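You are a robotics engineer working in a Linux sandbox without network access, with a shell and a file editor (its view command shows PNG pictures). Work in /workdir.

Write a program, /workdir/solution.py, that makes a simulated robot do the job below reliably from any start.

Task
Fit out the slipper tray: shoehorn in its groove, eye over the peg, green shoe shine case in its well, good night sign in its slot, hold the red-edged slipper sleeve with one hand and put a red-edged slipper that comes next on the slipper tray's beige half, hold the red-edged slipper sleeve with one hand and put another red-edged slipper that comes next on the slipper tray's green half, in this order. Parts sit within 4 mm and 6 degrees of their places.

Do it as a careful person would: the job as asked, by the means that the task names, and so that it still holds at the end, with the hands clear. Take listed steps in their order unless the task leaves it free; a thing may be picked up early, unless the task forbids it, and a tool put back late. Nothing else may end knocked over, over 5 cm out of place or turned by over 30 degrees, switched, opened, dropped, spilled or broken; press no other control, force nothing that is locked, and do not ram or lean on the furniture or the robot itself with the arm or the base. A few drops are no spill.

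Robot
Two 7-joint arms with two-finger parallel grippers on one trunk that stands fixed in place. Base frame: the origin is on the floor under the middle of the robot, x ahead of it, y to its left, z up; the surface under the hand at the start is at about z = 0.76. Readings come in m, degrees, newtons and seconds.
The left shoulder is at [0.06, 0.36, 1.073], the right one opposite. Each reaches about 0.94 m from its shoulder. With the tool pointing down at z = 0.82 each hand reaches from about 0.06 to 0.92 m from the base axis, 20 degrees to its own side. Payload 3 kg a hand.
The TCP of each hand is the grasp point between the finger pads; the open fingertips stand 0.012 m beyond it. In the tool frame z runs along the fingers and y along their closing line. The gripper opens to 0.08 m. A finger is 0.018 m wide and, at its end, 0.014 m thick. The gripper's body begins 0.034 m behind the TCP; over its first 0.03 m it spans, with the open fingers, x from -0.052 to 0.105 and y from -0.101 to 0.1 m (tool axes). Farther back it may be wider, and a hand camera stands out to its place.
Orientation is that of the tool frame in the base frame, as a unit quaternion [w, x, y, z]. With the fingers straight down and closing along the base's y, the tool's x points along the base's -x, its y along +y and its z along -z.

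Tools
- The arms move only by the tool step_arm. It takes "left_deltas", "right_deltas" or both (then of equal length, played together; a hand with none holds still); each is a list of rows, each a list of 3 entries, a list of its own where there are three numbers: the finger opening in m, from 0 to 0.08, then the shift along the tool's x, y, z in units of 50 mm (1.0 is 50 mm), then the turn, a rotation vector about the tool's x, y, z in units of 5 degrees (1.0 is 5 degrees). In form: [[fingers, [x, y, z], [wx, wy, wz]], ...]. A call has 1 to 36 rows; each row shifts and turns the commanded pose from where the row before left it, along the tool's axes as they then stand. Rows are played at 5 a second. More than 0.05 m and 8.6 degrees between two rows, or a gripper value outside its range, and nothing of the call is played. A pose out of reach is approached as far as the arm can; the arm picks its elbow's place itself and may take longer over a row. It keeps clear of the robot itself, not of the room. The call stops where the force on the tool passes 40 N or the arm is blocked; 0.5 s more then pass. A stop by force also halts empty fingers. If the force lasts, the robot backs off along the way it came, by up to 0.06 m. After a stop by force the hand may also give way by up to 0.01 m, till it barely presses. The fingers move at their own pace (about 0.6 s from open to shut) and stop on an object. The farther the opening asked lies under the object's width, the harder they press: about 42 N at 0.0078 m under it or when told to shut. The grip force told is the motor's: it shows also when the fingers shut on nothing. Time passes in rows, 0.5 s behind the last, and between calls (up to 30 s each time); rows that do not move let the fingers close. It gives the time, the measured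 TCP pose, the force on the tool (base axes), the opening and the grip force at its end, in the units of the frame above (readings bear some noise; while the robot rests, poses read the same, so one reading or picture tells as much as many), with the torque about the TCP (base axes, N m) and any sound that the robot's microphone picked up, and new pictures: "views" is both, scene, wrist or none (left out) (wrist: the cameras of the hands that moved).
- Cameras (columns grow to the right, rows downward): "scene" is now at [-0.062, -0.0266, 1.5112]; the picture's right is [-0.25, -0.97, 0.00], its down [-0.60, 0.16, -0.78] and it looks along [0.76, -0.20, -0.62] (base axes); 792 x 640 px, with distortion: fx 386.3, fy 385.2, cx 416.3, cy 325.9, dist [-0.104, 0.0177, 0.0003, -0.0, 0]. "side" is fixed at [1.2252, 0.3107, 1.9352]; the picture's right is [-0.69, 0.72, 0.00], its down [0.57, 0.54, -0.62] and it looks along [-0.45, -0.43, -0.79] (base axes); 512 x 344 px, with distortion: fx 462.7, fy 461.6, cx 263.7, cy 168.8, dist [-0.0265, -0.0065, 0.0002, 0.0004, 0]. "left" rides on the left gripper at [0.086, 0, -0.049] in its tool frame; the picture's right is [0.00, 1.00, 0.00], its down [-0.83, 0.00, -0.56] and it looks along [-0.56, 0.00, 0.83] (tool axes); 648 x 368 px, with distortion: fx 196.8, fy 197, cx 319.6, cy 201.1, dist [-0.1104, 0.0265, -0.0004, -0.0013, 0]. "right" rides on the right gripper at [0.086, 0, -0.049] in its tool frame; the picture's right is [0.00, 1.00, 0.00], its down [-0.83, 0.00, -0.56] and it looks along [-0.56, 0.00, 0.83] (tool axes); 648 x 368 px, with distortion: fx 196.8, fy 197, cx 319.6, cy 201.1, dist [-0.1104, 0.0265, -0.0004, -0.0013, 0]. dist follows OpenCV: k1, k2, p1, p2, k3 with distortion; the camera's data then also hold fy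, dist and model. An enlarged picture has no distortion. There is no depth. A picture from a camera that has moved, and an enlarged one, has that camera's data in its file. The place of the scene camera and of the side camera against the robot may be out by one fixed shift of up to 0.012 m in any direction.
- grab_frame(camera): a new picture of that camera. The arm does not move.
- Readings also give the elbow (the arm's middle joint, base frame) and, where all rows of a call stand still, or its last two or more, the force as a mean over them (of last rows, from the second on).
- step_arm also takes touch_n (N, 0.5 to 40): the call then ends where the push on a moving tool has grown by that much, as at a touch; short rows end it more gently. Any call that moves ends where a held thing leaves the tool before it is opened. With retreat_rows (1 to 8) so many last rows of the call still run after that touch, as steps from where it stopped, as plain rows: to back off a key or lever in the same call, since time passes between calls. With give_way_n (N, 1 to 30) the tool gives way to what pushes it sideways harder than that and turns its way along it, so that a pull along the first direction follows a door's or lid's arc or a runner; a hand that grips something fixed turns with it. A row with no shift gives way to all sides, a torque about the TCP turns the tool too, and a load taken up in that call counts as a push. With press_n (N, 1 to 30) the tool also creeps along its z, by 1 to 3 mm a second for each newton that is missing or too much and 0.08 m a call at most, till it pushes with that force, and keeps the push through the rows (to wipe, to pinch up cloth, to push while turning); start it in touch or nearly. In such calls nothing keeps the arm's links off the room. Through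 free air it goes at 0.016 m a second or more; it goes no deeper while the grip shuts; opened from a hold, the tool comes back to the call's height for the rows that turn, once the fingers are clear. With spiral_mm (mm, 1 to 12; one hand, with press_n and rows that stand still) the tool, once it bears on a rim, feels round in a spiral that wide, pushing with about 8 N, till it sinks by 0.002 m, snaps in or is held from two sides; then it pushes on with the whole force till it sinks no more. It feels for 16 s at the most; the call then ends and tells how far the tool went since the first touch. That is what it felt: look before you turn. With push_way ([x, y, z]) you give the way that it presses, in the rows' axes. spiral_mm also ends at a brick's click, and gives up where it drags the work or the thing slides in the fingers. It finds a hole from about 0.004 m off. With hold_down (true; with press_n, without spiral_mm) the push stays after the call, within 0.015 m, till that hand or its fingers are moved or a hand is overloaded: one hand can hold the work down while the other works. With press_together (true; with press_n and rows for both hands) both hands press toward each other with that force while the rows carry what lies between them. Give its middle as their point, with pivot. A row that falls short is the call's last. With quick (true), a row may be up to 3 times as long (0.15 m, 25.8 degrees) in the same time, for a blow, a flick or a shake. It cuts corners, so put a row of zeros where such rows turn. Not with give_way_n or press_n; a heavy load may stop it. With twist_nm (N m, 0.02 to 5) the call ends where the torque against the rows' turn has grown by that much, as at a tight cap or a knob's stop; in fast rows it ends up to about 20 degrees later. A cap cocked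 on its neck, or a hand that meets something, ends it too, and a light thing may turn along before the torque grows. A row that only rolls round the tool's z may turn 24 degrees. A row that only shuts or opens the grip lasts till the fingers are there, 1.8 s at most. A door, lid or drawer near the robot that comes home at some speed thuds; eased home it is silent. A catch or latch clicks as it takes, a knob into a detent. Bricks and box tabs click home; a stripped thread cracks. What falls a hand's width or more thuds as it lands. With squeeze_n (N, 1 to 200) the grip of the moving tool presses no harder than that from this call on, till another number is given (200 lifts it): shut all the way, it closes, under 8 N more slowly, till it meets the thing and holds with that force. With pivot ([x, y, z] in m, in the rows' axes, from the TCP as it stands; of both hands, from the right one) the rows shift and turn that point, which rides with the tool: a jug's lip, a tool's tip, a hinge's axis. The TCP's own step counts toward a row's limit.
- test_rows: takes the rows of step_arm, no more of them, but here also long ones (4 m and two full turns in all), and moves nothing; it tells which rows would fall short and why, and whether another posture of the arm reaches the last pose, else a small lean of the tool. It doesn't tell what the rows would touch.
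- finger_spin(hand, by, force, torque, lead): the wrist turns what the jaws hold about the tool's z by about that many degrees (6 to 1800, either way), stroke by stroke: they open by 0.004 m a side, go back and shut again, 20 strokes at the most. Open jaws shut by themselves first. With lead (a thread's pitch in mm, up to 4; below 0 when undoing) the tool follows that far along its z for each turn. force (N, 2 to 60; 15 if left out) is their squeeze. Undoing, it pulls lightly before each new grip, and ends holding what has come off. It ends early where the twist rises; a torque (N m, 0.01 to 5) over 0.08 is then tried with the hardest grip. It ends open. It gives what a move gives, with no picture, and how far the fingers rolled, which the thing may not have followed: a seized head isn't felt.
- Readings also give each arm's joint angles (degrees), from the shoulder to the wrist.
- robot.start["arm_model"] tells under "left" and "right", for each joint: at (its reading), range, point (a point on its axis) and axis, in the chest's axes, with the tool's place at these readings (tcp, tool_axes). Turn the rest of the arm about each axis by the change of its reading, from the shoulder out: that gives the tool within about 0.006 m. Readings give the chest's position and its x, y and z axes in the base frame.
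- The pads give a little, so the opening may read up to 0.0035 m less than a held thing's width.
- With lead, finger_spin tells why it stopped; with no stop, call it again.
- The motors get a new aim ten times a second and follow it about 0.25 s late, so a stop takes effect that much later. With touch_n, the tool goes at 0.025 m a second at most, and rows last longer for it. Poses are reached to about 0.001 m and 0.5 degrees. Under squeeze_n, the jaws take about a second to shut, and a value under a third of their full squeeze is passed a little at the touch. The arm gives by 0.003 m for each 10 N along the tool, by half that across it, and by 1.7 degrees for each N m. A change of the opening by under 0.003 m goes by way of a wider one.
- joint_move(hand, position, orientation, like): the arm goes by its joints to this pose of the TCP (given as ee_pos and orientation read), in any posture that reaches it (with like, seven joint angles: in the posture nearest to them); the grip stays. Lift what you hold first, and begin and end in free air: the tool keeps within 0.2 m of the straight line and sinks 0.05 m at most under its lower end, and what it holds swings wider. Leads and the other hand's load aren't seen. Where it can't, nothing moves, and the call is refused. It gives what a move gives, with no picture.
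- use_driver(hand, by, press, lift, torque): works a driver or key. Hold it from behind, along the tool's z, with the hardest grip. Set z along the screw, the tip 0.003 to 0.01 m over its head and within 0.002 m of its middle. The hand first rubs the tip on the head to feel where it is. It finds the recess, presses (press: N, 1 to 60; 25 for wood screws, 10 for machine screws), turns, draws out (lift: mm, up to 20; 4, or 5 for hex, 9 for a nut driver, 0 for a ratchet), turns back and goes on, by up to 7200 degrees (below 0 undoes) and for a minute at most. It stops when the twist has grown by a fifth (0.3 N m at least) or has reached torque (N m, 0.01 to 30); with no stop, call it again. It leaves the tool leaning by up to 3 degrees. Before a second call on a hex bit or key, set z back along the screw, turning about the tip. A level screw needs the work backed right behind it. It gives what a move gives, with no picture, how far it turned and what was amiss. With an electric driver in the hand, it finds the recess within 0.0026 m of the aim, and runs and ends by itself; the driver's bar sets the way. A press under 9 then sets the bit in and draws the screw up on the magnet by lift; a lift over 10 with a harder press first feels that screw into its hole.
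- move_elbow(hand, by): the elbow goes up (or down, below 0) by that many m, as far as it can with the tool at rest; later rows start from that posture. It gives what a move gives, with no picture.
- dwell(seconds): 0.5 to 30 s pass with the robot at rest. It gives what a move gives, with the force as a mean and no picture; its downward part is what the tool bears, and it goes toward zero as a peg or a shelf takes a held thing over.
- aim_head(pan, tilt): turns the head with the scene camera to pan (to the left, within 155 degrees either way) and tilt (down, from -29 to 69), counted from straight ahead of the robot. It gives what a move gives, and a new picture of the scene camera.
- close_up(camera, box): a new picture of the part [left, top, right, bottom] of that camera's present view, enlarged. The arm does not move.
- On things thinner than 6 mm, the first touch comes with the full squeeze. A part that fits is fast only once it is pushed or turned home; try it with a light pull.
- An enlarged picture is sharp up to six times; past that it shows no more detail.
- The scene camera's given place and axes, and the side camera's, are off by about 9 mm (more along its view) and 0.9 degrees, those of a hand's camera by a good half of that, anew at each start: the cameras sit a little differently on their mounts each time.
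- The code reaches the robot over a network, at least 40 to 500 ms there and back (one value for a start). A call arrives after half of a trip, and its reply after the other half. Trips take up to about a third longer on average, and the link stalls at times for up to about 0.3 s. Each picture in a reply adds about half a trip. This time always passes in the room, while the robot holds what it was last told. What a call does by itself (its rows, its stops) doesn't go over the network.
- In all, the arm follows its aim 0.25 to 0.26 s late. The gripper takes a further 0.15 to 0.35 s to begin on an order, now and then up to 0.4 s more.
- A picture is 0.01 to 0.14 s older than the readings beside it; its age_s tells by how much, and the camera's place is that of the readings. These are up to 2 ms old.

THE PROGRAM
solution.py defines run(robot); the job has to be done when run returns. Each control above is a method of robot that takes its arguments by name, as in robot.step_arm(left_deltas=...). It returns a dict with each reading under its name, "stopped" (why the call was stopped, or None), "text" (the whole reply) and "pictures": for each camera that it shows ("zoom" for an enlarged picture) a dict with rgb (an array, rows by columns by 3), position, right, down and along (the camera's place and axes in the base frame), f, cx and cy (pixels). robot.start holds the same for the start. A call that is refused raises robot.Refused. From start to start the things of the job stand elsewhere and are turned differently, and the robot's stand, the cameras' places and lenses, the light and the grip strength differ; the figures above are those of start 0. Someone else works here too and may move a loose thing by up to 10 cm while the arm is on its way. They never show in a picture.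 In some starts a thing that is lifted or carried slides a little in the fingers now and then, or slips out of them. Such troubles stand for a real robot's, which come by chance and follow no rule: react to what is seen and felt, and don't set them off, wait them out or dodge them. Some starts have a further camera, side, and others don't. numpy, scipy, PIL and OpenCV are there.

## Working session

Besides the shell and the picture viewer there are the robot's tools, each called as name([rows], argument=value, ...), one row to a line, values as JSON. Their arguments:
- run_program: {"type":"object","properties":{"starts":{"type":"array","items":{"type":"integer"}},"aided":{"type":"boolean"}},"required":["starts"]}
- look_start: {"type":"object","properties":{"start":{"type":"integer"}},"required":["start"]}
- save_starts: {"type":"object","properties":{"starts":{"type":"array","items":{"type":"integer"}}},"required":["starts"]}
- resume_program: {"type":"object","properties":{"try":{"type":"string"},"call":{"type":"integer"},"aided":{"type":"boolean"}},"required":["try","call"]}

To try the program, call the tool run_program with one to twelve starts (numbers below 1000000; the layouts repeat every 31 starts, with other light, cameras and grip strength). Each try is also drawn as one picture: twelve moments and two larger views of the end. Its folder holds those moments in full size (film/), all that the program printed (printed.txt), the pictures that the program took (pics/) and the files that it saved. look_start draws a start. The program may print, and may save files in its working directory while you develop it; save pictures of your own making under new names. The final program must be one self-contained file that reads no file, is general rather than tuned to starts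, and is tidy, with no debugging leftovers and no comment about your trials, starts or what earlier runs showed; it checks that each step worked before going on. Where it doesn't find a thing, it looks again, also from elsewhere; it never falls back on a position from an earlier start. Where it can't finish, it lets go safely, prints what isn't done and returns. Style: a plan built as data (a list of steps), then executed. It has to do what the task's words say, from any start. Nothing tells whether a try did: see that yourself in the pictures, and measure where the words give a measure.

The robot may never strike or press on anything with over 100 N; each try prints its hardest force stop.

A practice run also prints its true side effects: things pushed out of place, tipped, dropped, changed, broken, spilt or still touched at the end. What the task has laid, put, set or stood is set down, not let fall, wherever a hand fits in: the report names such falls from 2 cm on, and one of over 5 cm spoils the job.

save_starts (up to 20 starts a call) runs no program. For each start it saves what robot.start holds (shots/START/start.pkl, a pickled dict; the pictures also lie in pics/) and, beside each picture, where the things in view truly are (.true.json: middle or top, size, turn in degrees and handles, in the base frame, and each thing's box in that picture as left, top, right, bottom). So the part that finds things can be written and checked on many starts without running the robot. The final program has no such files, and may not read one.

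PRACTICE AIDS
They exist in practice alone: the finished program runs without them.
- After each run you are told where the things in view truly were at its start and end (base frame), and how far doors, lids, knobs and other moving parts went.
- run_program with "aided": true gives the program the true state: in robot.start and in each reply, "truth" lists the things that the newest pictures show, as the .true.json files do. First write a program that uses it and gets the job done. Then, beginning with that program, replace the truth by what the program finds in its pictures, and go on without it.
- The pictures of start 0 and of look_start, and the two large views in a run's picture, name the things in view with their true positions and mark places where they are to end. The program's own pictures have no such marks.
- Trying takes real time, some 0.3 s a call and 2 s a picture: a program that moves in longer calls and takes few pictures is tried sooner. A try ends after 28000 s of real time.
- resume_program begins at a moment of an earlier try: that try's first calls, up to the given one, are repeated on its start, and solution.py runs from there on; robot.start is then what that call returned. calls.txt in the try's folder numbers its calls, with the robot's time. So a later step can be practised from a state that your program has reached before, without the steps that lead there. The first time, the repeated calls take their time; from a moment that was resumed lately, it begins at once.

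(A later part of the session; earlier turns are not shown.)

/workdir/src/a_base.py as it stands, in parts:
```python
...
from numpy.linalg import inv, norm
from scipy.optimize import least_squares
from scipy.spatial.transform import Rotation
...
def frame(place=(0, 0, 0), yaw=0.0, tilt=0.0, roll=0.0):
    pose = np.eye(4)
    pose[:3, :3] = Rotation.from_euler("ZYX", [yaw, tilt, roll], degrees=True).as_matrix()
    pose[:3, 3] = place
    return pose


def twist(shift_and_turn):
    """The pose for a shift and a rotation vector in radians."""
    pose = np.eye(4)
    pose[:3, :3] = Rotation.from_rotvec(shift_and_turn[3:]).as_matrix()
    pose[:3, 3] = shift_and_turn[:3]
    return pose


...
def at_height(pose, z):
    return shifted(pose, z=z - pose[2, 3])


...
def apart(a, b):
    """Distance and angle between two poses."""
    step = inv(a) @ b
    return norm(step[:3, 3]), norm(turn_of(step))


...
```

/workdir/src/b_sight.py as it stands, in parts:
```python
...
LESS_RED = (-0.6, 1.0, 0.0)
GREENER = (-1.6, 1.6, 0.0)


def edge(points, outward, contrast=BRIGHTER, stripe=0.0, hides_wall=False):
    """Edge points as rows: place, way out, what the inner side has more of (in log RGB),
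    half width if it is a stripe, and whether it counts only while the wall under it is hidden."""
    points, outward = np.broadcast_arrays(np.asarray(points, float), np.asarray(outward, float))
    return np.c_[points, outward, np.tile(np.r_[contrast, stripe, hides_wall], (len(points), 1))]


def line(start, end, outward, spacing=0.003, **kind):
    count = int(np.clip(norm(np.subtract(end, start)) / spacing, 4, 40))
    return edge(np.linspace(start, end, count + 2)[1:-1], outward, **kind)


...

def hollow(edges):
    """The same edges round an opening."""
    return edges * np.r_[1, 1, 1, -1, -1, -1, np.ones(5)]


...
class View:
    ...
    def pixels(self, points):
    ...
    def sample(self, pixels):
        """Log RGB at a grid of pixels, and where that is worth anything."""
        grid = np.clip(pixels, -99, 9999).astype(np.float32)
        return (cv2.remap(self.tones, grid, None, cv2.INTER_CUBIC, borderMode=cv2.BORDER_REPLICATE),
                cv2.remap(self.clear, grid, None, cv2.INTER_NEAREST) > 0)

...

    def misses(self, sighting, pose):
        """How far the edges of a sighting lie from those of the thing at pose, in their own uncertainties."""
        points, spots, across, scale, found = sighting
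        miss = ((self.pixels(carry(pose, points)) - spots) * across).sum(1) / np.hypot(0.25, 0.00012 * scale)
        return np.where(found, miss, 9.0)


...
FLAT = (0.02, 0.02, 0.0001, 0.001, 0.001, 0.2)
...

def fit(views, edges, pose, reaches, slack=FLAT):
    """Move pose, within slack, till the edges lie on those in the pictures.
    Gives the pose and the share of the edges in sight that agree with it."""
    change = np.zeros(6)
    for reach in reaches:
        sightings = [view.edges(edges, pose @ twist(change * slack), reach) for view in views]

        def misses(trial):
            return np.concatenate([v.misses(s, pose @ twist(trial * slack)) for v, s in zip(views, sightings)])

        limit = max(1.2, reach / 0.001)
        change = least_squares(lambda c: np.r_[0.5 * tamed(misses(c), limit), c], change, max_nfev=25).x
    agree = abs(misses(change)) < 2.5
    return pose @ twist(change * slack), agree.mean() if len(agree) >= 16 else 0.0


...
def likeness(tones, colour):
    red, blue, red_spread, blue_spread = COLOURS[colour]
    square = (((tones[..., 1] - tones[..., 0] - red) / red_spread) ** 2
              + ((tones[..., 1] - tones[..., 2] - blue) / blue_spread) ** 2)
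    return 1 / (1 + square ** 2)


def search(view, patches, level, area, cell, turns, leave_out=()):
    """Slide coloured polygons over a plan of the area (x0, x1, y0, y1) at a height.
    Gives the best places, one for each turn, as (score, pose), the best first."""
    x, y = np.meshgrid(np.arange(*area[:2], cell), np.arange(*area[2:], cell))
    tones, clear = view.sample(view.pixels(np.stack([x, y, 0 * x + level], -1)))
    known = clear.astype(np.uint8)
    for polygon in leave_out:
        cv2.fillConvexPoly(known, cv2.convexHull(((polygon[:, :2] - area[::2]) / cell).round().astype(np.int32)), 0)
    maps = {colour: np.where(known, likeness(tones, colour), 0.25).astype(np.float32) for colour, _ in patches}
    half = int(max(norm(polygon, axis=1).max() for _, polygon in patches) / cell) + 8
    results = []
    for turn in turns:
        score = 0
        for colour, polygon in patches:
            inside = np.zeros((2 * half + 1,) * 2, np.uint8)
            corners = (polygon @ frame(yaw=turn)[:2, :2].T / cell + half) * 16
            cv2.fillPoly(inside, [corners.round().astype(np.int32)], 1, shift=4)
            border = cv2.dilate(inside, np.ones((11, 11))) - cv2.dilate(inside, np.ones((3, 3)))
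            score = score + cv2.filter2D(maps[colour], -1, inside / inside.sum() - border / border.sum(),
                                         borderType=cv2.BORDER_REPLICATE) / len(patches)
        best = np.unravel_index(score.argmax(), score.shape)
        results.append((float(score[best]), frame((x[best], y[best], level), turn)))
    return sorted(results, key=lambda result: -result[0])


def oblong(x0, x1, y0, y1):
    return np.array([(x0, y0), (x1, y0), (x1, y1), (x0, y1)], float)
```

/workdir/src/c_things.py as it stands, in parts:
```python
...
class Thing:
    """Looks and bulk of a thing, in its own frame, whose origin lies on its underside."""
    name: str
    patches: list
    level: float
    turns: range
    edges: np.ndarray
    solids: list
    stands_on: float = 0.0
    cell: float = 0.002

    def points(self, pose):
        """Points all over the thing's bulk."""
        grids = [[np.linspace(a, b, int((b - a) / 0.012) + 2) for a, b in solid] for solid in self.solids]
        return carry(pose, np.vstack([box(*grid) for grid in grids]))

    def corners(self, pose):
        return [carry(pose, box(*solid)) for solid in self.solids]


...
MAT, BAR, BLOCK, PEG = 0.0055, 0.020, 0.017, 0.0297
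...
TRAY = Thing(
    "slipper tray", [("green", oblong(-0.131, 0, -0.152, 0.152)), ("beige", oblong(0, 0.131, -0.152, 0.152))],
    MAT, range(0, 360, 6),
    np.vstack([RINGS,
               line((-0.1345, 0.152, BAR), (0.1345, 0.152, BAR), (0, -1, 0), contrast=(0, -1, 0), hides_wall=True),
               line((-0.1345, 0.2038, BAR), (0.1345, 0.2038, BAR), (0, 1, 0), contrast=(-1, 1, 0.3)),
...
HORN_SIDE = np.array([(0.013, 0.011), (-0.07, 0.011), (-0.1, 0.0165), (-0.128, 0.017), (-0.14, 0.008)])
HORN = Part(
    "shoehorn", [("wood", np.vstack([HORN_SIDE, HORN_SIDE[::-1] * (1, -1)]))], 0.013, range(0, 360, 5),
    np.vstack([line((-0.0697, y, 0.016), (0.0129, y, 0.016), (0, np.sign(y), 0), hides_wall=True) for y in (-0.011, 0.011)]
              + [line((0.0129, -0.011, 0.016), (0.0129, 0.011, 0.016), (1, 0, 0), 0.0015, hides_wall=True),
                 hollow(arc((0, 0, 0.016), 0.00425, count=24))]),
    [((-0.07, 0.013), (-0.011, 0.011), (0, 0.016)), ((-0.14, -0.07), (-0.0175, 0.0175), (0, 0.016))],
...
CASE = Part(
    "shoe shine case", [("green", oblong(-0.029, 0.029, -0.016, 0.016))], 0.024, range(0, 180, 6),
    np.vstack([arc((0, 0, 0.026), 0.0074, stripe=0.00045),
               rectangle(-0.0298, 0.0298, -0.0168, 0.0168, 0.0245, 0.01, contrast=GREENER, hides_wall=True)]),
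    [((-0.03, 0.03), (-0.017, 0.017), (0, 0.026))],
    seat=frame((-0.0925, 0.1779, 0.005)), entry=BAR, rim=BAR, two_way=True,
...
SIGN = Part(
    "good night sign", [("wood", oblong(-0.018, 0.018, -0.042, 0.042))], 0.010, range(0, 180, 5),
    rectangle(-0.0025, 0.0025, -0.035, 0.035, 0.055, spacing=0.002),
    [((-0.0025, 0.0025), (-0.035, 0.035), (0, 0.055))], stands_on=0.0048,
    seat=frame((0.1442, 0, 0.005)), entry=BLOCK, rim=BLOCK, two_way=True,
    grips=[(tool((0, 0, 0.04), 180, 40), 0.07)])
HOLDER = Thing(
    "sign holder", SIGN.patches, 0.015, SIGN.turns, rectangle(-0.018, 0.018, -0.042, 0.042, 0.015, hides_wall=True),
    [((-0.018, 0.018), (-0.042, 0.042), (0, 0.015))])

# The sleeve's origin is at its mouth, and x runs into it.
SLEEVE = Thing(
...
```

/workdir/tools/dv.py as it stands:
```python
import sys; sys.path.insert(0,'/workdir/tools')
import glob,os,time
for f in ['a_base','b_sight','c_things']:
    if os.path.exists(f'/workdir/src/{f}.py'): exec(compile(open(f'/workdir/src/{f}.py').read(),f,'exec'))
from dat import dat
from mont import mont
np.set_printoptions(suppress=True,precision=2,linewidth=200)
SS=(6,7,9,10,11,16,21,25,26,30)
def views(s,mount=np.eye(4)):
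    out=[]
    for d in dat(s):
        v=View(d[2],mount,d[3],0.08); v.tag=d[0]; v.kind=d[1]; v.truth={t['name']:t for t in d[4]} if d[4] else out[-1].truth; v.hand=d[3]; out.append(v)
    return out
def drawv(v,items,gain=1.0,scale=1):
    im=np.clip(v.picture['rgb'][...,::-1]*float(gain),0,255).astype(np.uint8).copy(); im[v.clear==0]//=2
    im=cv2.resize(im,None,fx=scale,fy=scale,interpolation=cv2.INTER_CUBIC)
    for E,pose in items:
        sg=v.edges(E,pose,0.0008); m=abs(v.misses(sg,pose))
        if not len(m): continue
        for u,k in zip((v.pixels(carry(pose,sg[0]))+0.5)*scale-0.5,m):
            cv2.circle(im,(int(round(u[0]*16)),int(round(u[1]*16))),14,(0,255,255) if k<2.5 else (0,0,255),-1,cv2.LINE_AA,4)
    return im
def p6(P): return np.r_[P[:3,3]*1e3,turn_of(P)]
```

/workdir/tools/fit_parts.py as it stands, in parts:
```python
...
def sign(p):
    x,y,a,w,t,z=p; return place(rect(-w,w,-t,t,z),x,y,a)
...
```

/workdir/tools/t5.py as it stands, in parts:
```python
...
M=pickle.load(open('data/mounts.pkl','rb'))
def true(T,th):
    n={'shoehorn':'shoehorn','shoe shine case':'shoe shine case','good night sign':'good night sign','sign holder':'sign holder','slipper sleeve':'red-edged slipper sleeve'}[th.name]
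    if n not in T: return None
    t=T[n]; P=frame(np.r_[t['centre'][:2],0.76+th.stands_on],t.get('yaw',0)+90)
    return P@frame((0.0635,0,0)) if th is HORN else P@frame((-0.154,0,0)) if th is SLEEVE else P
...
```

View /workdir/view/b.png

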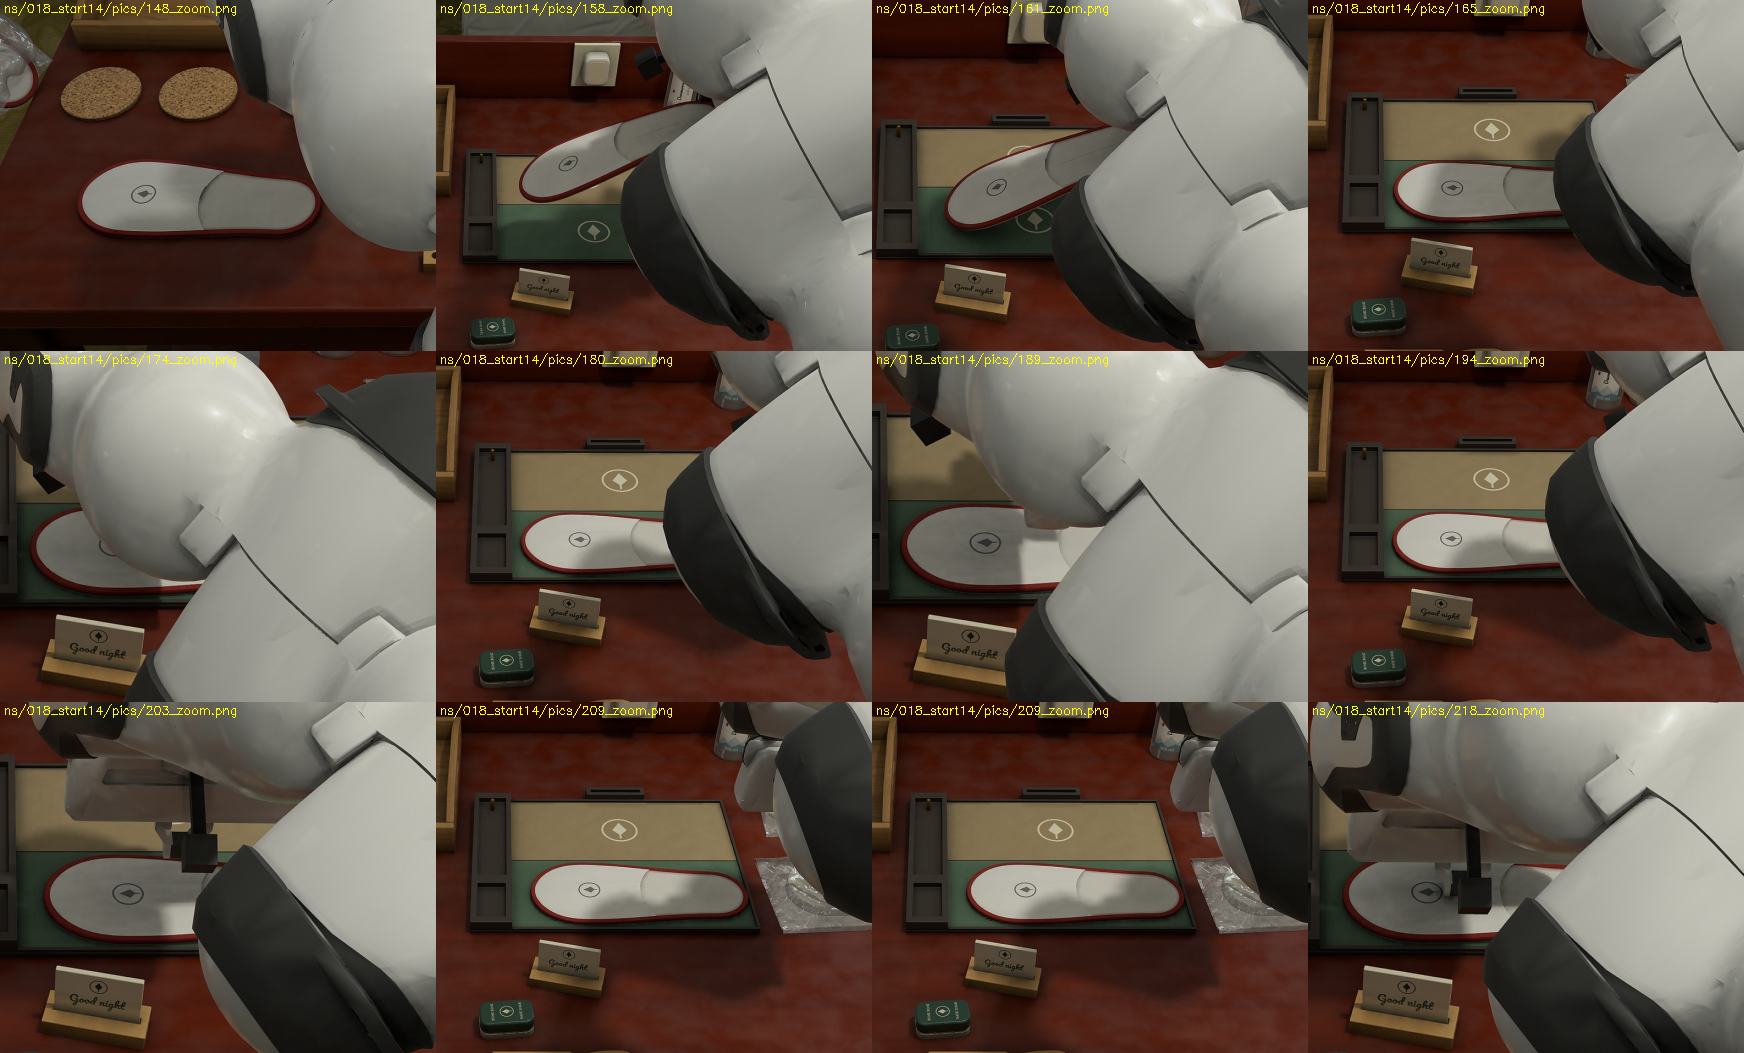

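```bash
cd /workdir; python3 - <<'E'
s=open('src/b_sight.py').read()
s=s.replace('''def hollow(edges):''','''def mirrored(side):
    """A closed outline from its left side."""
    return np.vstack([side, side[::-1] * (1, -1)])


def curve(side, z, count, **kind):
    """Edge points along both sides of a smooth outline whose left side runs toward +x."""
    run = np.r_[0, np.cumsum(norm(np.diff(side, axis=0), axis=1))]
    spline, stations = CubicSpline(run, side), np.linspace(0, run[-1], 2 * count + 1)[1::2]
    outward = spline(stations, 1)[:, ::-1] * (-1, 1)
    outward /= norm(outward, axis=1, keepdims=True)
    return edge(np.c_[mirrored(spline(stations)), np.full(2 * count, z)], np.c_[mirrored(outward), np.zeros(2 * count)], **kind)


def hollow(edges):''')
s=s.replace('GREENER = (-1.6, 1.6, 0.0)','GREENER = (-1.6, 1.6, 0.0)\nREDDER = (1.0, -1.0, 0.0)')
open('src/b_sight.py','w').write(s)
s=open('src/a_base.py').read()
s=s.replace("from scipy.optimize","from scipy.interpolate import CubicSpline\nfrom scipy.optimize")
open('src/a_base.py','w').write(s)
s=open('src/c_things.py').read()
s=s.replace('np.vstack([HORN_SIDE, HORN_SIDE[::-1] * (1, -1)])','mirrored(HORN_SIDE)')
a=s.index("# The sleeve's origin")
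s=s[:a]+'''# The middle of a slipper's red edging, from the heel to the toe.
SLIPPER_SIDE = np.array([(0, 0), (0.0048, 0.018), (0.0155, 0.0315), (0.04, 0.0402), (0.095, 0.044), (0.155, 0.0526),
                         (0.21, 0.056), (0.25, 0.0465), (0.272, 0.026), (0.2805, 0)])
HEEL_IN_SLEEVE = 0.0345

# The sleeve's origin is at its mouth, and x runs into it. The edging that shows through tells it from other sleeves.
SLEEVE = Thing(
    "slipper sleeve", [("pale", oblong(0, 0.322, -0.071, 0.071))], 0.008, range(0, 360, 5),
    np.vstack([line((0, -0.065, 0.006), (0, 0.065, 0.006), (-1, 0, 0), 0.005, contrast=LESS_RED),
               curve(SLIPPER_SIDE + (HEEL_IN_SLEEVE, 0), 0.011, 40, contrast=REDDER, stripe=0.003)]
              + [line((0.005, y, 0.004), (0.26, y, 0.004), (0, np.sign(y), 0), 0.016, contrast=LESS_RED)
                 for y in (-0.072, 0.072)]),
    [((0, 0.322), (-0.073, 0.073), (0, 0.023))], cell=0.004, tolerance=0.0008)
'''
s=s.replace("    cell: float = 0.002\n","    cell: float = 0.002\n    tolerance: float = 0.00012\n")
open('src/c_things.py','w').write(s)
# tolerance travels with the edges
s=open('src/b_sight.py').read()
s=s.replace("def misses(self, sighting, pose):","def misses(self, sighting, pose, tolerance=0.00012):").replace("np.hypot(0.25, 0.00012 * scale)","np.hypot(0.25, tolerance * scale)")
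s=s.replace("def fit(views, edges, pose, reaches, slack=FLAT):","def fit(views, edges, pose, reaches, slack=FLAT, tolerance=0.00012):")
s=s.replace("v.misses(s, pose @ twist(trial * slack)) for","v.misses(s, pose @ twist(trial * slack), tolerance) for")
s=s.replace("limit = max(1.2, reach / 0.001)","limit = max(1.2, 0.12 * reach / tolerance)")
open('src/b_sight.py','w').write(s)
E
cat > tools/t7.py <<'E'
exec(open('/workdir/tools/t5.py').read().split("out=[]")[0])
def spot(v,th,lo):
    res=search(v,th.patches,0.76+th.level,(0.38,0.95,-0.75,0.5),th.cell,th.turns,lo); cands=[]
    for sc,P in res:
        if sc>0.7*res[0][0] and all(apart(P,Q)[0]>0.02 or apart(P,Q)[1]>25 for _,Q in cands): cands.append((sc,P))
    out=[]
    for sc,P in cands[:4]:
        P,sh=fit([v],th.edges,at_height(P,0.76+th.stands_on),(0.008,0.004,0.002),tolerance=th.tolerance); out.append((sh+sc,sc,sh,P))
    return sorted(out,key=lambda a:-a[0])
for th in (SIGN,SLEEVE):
  print(th.name)
  for s in SS:
    V=views(s,M[s]); T=V[6].truth["slipper tray's green half"]; TP=frame(np.array(T['top'])-[0,0,.005],T['yaw']+90)@frame((.066,0,0))
    r=[]
    for v in (V[0],V[6],V[12] if th is SIGN else V[7]):
        t0=time.time(); lo=TRAY.corners(TP if v is not V[0] else frame((0.826,TP[1,3],0.76)))
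        if true(v.truth,HORN) is not None: lo+=HORN.corners(true(v.truth,HORN))
        o=spot(v,th,lo); G=true(v.truth,th)
        if G is None: continue
        r.append('%s %s'%(' '.join('%.2f+%.2f'%a[1:3] for a in o),np.round(p6(inv(G)@o[0][3])[[0,1,5]])))
    print(s,' | '.join(r),round(time.time()-t0,2))
E
python3 tools/t7.py
```

```text
good night sign
6 0.70+1.00 0.67+1.00 [-1.  0.  0.] | 0.63+1.00 0.62+1.00 0.47+0.61 0.46+0.00 [-0.  1.  0.] | 0.58+0.96 0.59+0.94 [  -0.    1. -180.] 0.26
7 0.74+1.00 0.66+1.00 [-1. -0.  0.] | 0.75+0.77 0.66+0.76 [-1. -0.  2.] | 0.64+0.81 0.60+0.81 [-1.  7. -1.] 0.28
9 0.65+1.00 0.47+0.31 0.49+0.27 0.51+0.00 [ 1. -1. -0.] | 0.66+1.00 0.49+0.29 [ 1. -1. -0.] | 0.57+1.00 [ 1. -1. -0.] 0.23
10 0.63+1.00 0.59+0.69 0.49+0.28 0.56+0.00 [-1. -1. -0.] | 0.69+1.00 [-0. -1. -0.] | 0.62+1.00 [-0. -1. -0.] 0.23
11 0.64+1.00 0.55+0.41 0.50+0.44 0.49+0.36 [-1. -1.  1.] | 0.68+1.00 0.48+0.45 0.49+0.00 [-1. -1.  1.] | 0.61+1.00 [-1. -1.  1.] 0.24
16 0.60+0.99 0.46+0.45 0.44+0.44 0.51+0.27 [  0.   1. 180.] | 0.61+0.95 0.49+0.00 0.47+0.00 0.46+0.00 [  -0.    1. -180.] | 0.56+1.00 0.40+0.27 [   0.    1. -180.] 0.27
21 0.61+1.00 0.43+0.55 0.44+0.22 0.43+0.22 [ 0. -2.  0.] | 0.61+1.00 0.45+0.27 0.44+0.24 [-1. -2.  1.] | 0.53+1.00 0.37+1.00 [-0. -1.  0.] 0.25
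25 0.52+1.00 0.52+1.00 0.44+0.37 0.46+0.23 [ -0.  -2. 180.] | 0.41+0.42 0.52+0.29 0.50+0.29 0.47+0.21 [134. 290. 155.] | 0.46+1.00 0.43+1.00 0.35+0.45 0.39+0.00 [ 0. -2.  0.] 0.28
26 0.71+1.00 0.59+1.00 [-3. -0.  0.] | 0.70+1.00 0.57+1.00 [-3. -0.  0.] | 0.64+0.97 0.54+0.97 [-2.  0.  0.] 0.25
30 0.71+1.00 0.67+1.00 [-1. -1. -0.] | 0.59+1.00 0.57+1.00 0.48+0.52 0.46+0.00 [-1. -0. -0.] | 0.53+1.00 0.51+1.00 [-1. -1. -0.] 0.24
slipper sleeve
6 0.93+0.93 0.76+0.96 0.94+0.38 0.76+0.38 [-3.  1.  0.] | 0.89+0.96 0.72+0.92 0.90+0.39 0.72+0.44 [-3.  1.  0.] | 0.93+0.96 0.75+0.94 0.93+0.38 0.75+0.43 [-3.  1.  0.] 0.39
7 0.93+0.96 0.76+0.96 0.93+0.40 0.76+0.35 [-4.  2.  0.] | 0.89+0.96 0.71+0.95 0.89+0.31 0.72+0.36 [-4.  2.  0.] | 0.91+0.96 0.74+0.97 0.91+0.26 0.74+0.37 [-4.  2.  0.] 0.38
9 0.93+0.93 0.76+0.93 0.94+0.37 0.76+0.43 [-2. -1. -0.] | 0.94+0.99 0.75+0.98 0.94+0.32 0.75+0.37 [-3. -2. -0.] | 0.65+0.89 0.63+0.36 0.66+0.33 0.59+0.18 [-0. -1. -0.] 0.37
10 0.92+0.96 0.74+0.95 0.93+0.36 0.74+0.38 [-5.  1.  0.] | 0.93+0.97 0.75+0.97 0.93+0.35 0.75+0.43 [-6.  0. -0.] | 0.92+0.98 0.73+0.94 0.93+0.40 0.73+0.43 [-4. -0.  0.] 0.42
11 0.92+0.95 0.74+0.93 0.93+0.38 0.74+0.38 [-5.  1.  0.] | 0.94+0.98 0.76+0.97 0.94+0.40 0.76+0.40 [-5.  1.  0.] | 0.65+0.90 0.66+0.37 0.54+0.42 0.59+0.37 [-1.  0.  0.] 0.39
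16 0.93+0.99 0.76+0.99 0.93+0.38 0.76+0.40 [-3.  0.  0.] | 0.88+0.97 0.72+0.95 0.88+0.33 0.72+0.41 [-3.  0.  0.] | 0.91+0.99 0.73+0.99 0.91+0.32 0.73+0.43 [-3.  0.  0.] 0.41
21 0.92+0.96 0.75+0.96 0.93+0.38 0.75+0.38 [-5.  0.  0.] | 0.93+0.99 0.75+0.99 0.93+0.39 0.75+0.40 [-6.  1.  0.] | 0.88+0.93 0.71+0.89 0.89+0.37 0.71+0.46 [-4. -0.  0.] 0.45
25 0.92+0.92 0.75+0.92 0.93+0.40 0.75+0.40 [-6.  1.  0.] | 0.94+0.96 0.76+0.96 0.94+0.36 0.77+0.43 [-6.  1.  0.] | 0.68+0.87 0.69+0.35 0.63+0.39 0.59+0.29 [-2. -0.  0.] 0.38
26 0.91+0.97 0.76+0.98 0.93+0.38 0.76+0.40 [-5.  3.  0.] | 0.92+0.98 0.76+0.97 0.93+0.37 0.76+0.39 [-5.  3.  0.] | 0.92+0.99 0.76+0.99 0.93+0.38 0.76+0.39 [-4.  2.  0.] 0.4
30 0.91+0.97 0.75+0.98 0.92+0.39 0.75+0.40 [-5.  2.  0.] | 0.92+0.97 0.75+0.99 0.92+0.34 0.75+0.38 [-4.  2.  0.] | 0.92+0.97 0.75+0.99 0.93+0.38 0.75+0.43 [-4.  2.  0.] 0.42
```

```bash
cd /workdir; python3 - <<'E'
s=open('src/b_sight.py').read()
a=s.index("def search("); b=s.index("def oblong(")
s=s[:a]+'''def search(view, patches, floor, area, cell, turns, leave_out=()):
    """Slide coloured polygons, each at its height over the floor, across a plan of the area (x0, x1, y0, y1).
    Gives distinct places as (score, pose), the best first."""
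    x, y = np.meshgrid(np.arange(*area[:2], cell), np.arange(*area[2:], cell))
    wanted = np.ones(x.shape, np.uint8)
    for corners in leave_out:
        cv2.fillConvexPoly(wanted, cv2.convexHull(((corners[:, :2] - area[::2]) / cell).round().astype(np.int32)), 0)
    plans = []
    for colour, level, _ in patches:
        tones, clear = view.sample(view.pixels(np.stack([x, y, 0 * x + floor + level], -1)))
        plans.append(np.where(clear & (wanted > 0), likeness(tones, colour), 0.25).astype(np.float32))
    half = int(max(norm(polygon, axis=1).max() for *_, polygon in patches) / cell) + 8
    peaks = []
    for turn in turns:
        score = np.zeros(x.shape, np.float32)
        for plan, (*_, polygon) in zip(plans, patches):
            inside = np.zeros((2 * half + 1,) * 2, np.uint8)
            corners = (polygon @ frame(yaw=turn)[:2, :2].T / cell + half) * 16
            cv2.fillPoly(inside, [corners.round().astype(np.int32)], 1, shift=4)
            border = cv2.dilate(inside, np.ones((11, 11))) - cv2.dilate(inside, np.ones((3, 3)))
            score += cv2.filter2D(plan, -1, inside / inside.sum() - border / border.sum(), borderType=cv2.BORDER_REPLICATE)
        for _ in range(3):
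            row, column = np.unravel_index(score.argmax(), score.shape)
            peaks.append((score[row, column] / len(patches), frame((x[row, column], y[row, column], floor), turn)))
            cv2.circle(score, (int(column), int(row)), half // 2, 0, -1)
    places = []
    for score, pose in sorted(peaks, key=lambda peak: -peak[0])[:60]:
        if all(np.any(np.greater(apart(pose, other), (0.4 * half * cell, 30))) for _, other in places):
            places.append((score, pose))
    return places


'''+s[b:]
open('src/b_sight.py','w').write(s)
s=open('src/c_things.py').read()
s=s.replace("    level: float\n","")
s=s.replace('''[("green", oblong(-0.131, 0, -0.152, 0.152)), ("beige", oblong(0, 0.131, -0.152, 0.152))],
    MAT, range(0, 360, 6),''','''[("green", MAT, oblong(-0.131, 0, -0.152, 0.152)), ("beige", MAT, oblong(0, 0.131, -0.152, 0.152))],
    range(0, 360, 4),''')
s=s.replace('[("wood", mirrored(HORN_SIDE))], 0.013,','[("wood", 0.013, mirrored(HORN_SIDE))],')
s=s.replace('[("green", oblong(-0.029, 0.029, -0.016, 0.016))], 0.024,','[("green", 0.024, oblong(-0.029, 0.029, -0.016, 0.016))],')
s=s.replace('''[("wood", oblong(-0.018, 0.018, -0.042, 0.042))], 0.010, range(0, 180, 5),''','''[("wood", 0.012, oblong(-0.018, 0.018, -0.042, 0.042)),
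                        ("pale", 0.06, oblong(-0.002, 0.002, -0.034, 0.034))], range(0, 180, 4),''')
s=s.replace('SIGN.patches, 0.015, SIGN.turns','SIGN.patches[:1], SIGN.turns')
s=s.replace('[("pale", oblong(0, 0.322, -0.071, 0.071))], 0.008,','[("pale", 0.008, oblong(0, 0.322, -0.071, 0.071))],')
open('src/c_things.py','w').write(s)
E
cat > tools/t7.py <<'E'
exec(open('/workdir/tools/t5.py').read().split("out=[]")[0])
def spot(v,th,lo):
    res=search(v,th.patches,0.76,(0.38,0.95,-0.75,0.5),th.cell,th.turns,lo)
    out=[]
    for sc,P in [a for a in res[:6] if a[0]>0.6*res[0][0]]:
        P,sh=fit([v],th.edges,at_height(P,0.76+th.stands_on),(0.008,0.004,0.002),tolerance=th.tolerance); out.append((sh+sc,sc,sh,P))
    return sorted(out,key=lambda a:-a[0])
for th in (SIGN,SLEEVE,CASE,HORN):
  print(th.name)
  for s in SS:
    V=views(s,M[s]); T=V[6].truth["slipper tray's green half"]; TP=frame(np.array(T['top'])-[0,0,.005],T['yaw']+90)@frame((.066,0,0))
    r=[]
    for v in (V[0],V[6],V[12] if th is SIGN else V[7]):
        t0=time.time(); lo=TRAY.corners(TP if v is not V[0] else frame((0.826,TP[1,3],0.76)))
        if th is not HORN and true(v.truth,HORN) is not None: lo+=HORN.corners(true(v.truth,HORN))
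        o=spot(v,th,lo); G=true(v.truth,th)
        if G is None: continue
        r.append('%s %s'%(' '.join('%.2f+%.2f'%a[1:3] for a in o[:2]),np.round(p6(inv(G)@o[0][3])[[0,1,5]])))
    print(s,' | '.join(r),round(time.time()-t0,2))
E
python3 tools/t7.py
```

```text
good night sign
6 0.54+1.00 0.51+1.00 [-1.  0.  0.] | 0.53+1.00 0.53+1.00 [-0.  1.  0.] | 0.48+0.94 0.47+0.94 [  -0.    1. -180.] 0.64
7 0.42+1.00 0.38+1.00 [-1. -0.  0.] | 0.44+0.77 0.40+0.78 [-1.  0.  2.] | 0.38+0.78 0.37+0.78 [-1. -2. -0.] 0.8
9 0.58+1.00 [ 1. -1. -0.] | 0.62+1.00 [ 1. -1. -0.] | 0.53+1.00 [ 1. -1. -0.] 0.65
10 0.60+1.00 [-1. -1. -0.] | 0.59+1.00 [-0. -1. -0.] | 0.56+1.00 0.34+0.42 [-0. -1. -0.] 0.62
11 0.57+1.00 [-1. -1.  1.] | 0.64+1.00 [-1. -1.  1.] | 0.56+1.00 [-1. -1.  1.] 0.6
16 0.51+0.99 0.34+0.73 [  0.   1. 180.] | 0.50+0.95 0.35+0.60 [  -0.    1. -180.] | 0.41+1.00 0.30+0.65 [   0.    1. -180.] 0.74
21 0.59+1.00 [ 0. -1.  0.] | 0.60+1.00 [-1. -2.  1.] | 0.51+1.00 0.35+0.65 [-0. -1.  0.] 0.58
25 0.49+1.00 0.48+1.00 [ -0.  -2. 180.] | 0.52+1.00 0.48+1.00 [-0. -2.  0.] | 0.50+1.00 0.47+1.00 [ 0. -2.  0.] 0.57
26 0.59+1.00 0.42+1.00 [-3. -0.  0.] | 0.56+1.00 0.38+1.00 [-3. -0.  0.] | 0.57+0.97 0.41+0.97 [-2.  0.  0.] 0.67
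30 0.53+1.00 0.51+1.00 [-1. -1. -0.] | 0.51+1.00 0.49+1.00 [-1. -0. -0.] | 0.45+1.00 0.43+1.00 [-1. -1. -0.] 0.68
slipper sleeve
6 0.93+0.93 0.94+0.38 [-3.  1.  0.] | 0.89+0.96 0.90+0.39 [-3.  1.  0.] | 0.93+0.96 0.93+0.38 [-3.  1.  0.] 0.39
7 0.93+0.96 0.93+0.40 [-4.  2.  0.] | 0.89+0.96 0.89+0.31 [-4.  2.  0.] | 0.91+0.96 0.91+0.26 [-4.  2.  0.] 0.41
9 0.93+0.93 0.94+0.37 [-2. -1. -0.] | 0.94+0.99 0.94+0.32 [-3. -2. -0.] | 0.65+0.89 0.66+0.33 [-0. -1. -0.] 0.41
10 0.92+0.96 0.93+0.36 [-5.  1.  0.] | 0.93+0.97 0.93+0.35 [-6.  0. -0.] | 0.92+0.98 0.93+0.40 [-4. -0.  0.] 0.37
11 0.92+0.95 0.93+0.38 [-5.  1.  0.] | 0.94+0.98 0.94+0.40 [-5.  1.  0.] | 0.65+0.90 0.66+0.37 [-1.  0.  0.] 0.41
16 0.93+0.99 0.93+0.38 [-3.  0.  0.] | 0.88+0.97 0.88+0.33 [-3.  0.  0.] | 0.91+0.99 0.91+0.32 [-3.  0.  0.] 0.39
21 0.92+0.96 0.93+0.38 [-5.  0.  0.] | 0.93+0.99 0.93+0.39 [-6.  1.  0.] | 0.88+0.93 0.89+0.37 [-4. -0.  0.] 0.34
25 0.92+0.92 0.93+0.40 [-6.  1.  0.] | 0.94+0.96 0.94+0.36 [-6.  1.  0.] | 0.68+0.87 0.69+0.35 [-2. -0.  0.] 0.47
26 0.91+0.97 0.93+0.38 [-5.  3.  0.] | 0.92+0.98 0.93+0.37 [-5.  3.  0.] | 0.92+0.99 0.93+0.38 [-4.  2.  0.] 0.39
30 0.91+0.97 0.92+0.39 [-5.  2.  0.] | 0.92+0.97 0.92+0.34 [-4.  2.  0.] | 0.92+0.97 0.93+0.38 [-4.  2.  0.] 0.4
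shoe shine case
6 0.75+0.52 0.72+0.52 [ -1.  -0. 180.] | 0.69+0.93 0.66+0.93 [  -1.    1. -180.] | 0.61+0.99 0.59+0.98 [ -1.   1. 180.] 0.41
7 0.87+0.43 0.62+0.49 [  10.    1. -177.] | 0.86+0.92 0.67+0.93 [   1.   -1. -179.] | 0.84+0.94 0.57+0.96 [   1.   -0. -180.] 0.36
9 0.44+0.79 0.35+0.72 [-1. -1. -0.] | 0.71+0.98 0.54+0.96 [-1. -1. -0.] | 0.77+0.92 0.61+0.94 [-0. -1. -2.] 0.37
10 0.74+0.60 0.55+0.62 [  0.   2. 179.] | 0.85+0.82 0.60+0.49 [   1.    2. -180.] | 0.55+0.91 0.40+0.86 [   1.    2. -179.] 0.38
11 0.79+0.47 0.77+0.42 [-8.  1.  1.] | 0.88+0.57 0.84+0.57 [-7.  2.  0.] | 0.79+0.59 0.80+0.48 [ -1.   2. 180.] 0.39
16 0.74+0.79 0.60+0.62 [ 0. -0.  2.] | 0.66+0.97 0.47+0.98 [ 1. -0.  0.] | 0.60+0.96 0.41+0.98 [ 1. -1.  1.] 0.35
21 0.52+0.64 0.39+0.64 [   1.    1. -180.] | 0.59+0.86 0.48+0.80 [  2.   1. 179.] | 0.46+0.47 0.36+0.47 [ -7.   1. 180.] 0.38
25 0.31+0.44 0.20+0.53 [  0.  -1. 178.] | 0.55+0.53 0.39+0.49 [   2.   -1. -180.] | 0.84+0.41 0.60+0.40 [ -6.   0. 178.] 0.34
26 0.66+0.87 0.51+0.84 [ -0.  -1. 180.] | 0.69+0.98 0.52+0.97 [ -1.  -1. 179.] | 0.44+0.96 0.33+0.45 [  -0.   -1. -180.] 0.42
30 0.64+0.60 0.47+0.37 [-1.  1.  0.] | 0.66+0.89 0.48+0.53 [-1.  1.  0.] | 0.49+0.43 0.35+0.38 [ 7.  0. -3.] 0.37
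shoehorn
6 0.91+1.00 0.77+0.43 [1. 2. 0.] | 0.89+0.92 0.78+0.42 [1. 2. 0.] | 0.89+0.95 0.77+0.43 [1. 2. 0.] 0.53
7 0.88+1.00 0.75+0.43 [-1.  2.  0.] | 0.87+1.00 0.78+0.52 [-1.  2.  0.] | 0.86+1.00 0.77+0.48 [-1.  1.  0.] 0.51
9 0.86+1.00 0.71+0.60 [-0. -2. -1.] | 0.90+0.98 0.74+0.57 [-1. -1. -1.] | 0.83+1.00 0.72+0.43 [-0. -1. -1.] 0.52
10 0.87+1.00 0.74+0.49 [-2.  1.  0.] | 0.86+0.98 0.73+0.35 [-2.  0.  0.] | 0.87+1.00 0.76+0.40 [-2.  0.  0.] 0.51
11 0.76+0.98 0.58+0.66 [-1. -2. -0.] | 0.76+0.93 0.56+0.52 [-1. -2. -0.] | 0.84+0.86 0.65+0.48 [-0. -3. -0.] 0.52
16 0.87+1.00 0.74+0.52 [0. 1. 0.] | 0.88+1.00 0.76+0.54 [-0.  1.  0.] | 0.88+1.00 0.77+0.51 [0. 1. 0.] 0.5
21 0.89+1.00 0.80+0.54 [1. 2. 1.] | 0.87+0.98 0.81+0.42 [1. 1. 1.] | 0.93+0.94 0.80+0.43 [0. 2. 1.] 0.51
25 0.84+1.00 0.68+0.57 [-0. -2.  0.] | 0.89+0.94 0.75+0.54 [-0. -2.  0.] | 0.83+0.94 0.68+0.32 [ 1. -2.  0.] 0.52
26 0.89+1.00 0.76+0.46 [-2.  2.  1.] | 0.87+1.00 0.77+0.35 [-2.  3.  1.] | 0.89+1.00 0.78+0.49 [-2.  2.  1.] 0.51
30 0.87+1.00 0.80+0.48 [ 2. -1. -0.] | 0.86+1.00 0.81+0.40 [ 2. -1.  0.] | 0.88+1.00 0.80+0.55 [ 2. -0.  0.] 0.57
```

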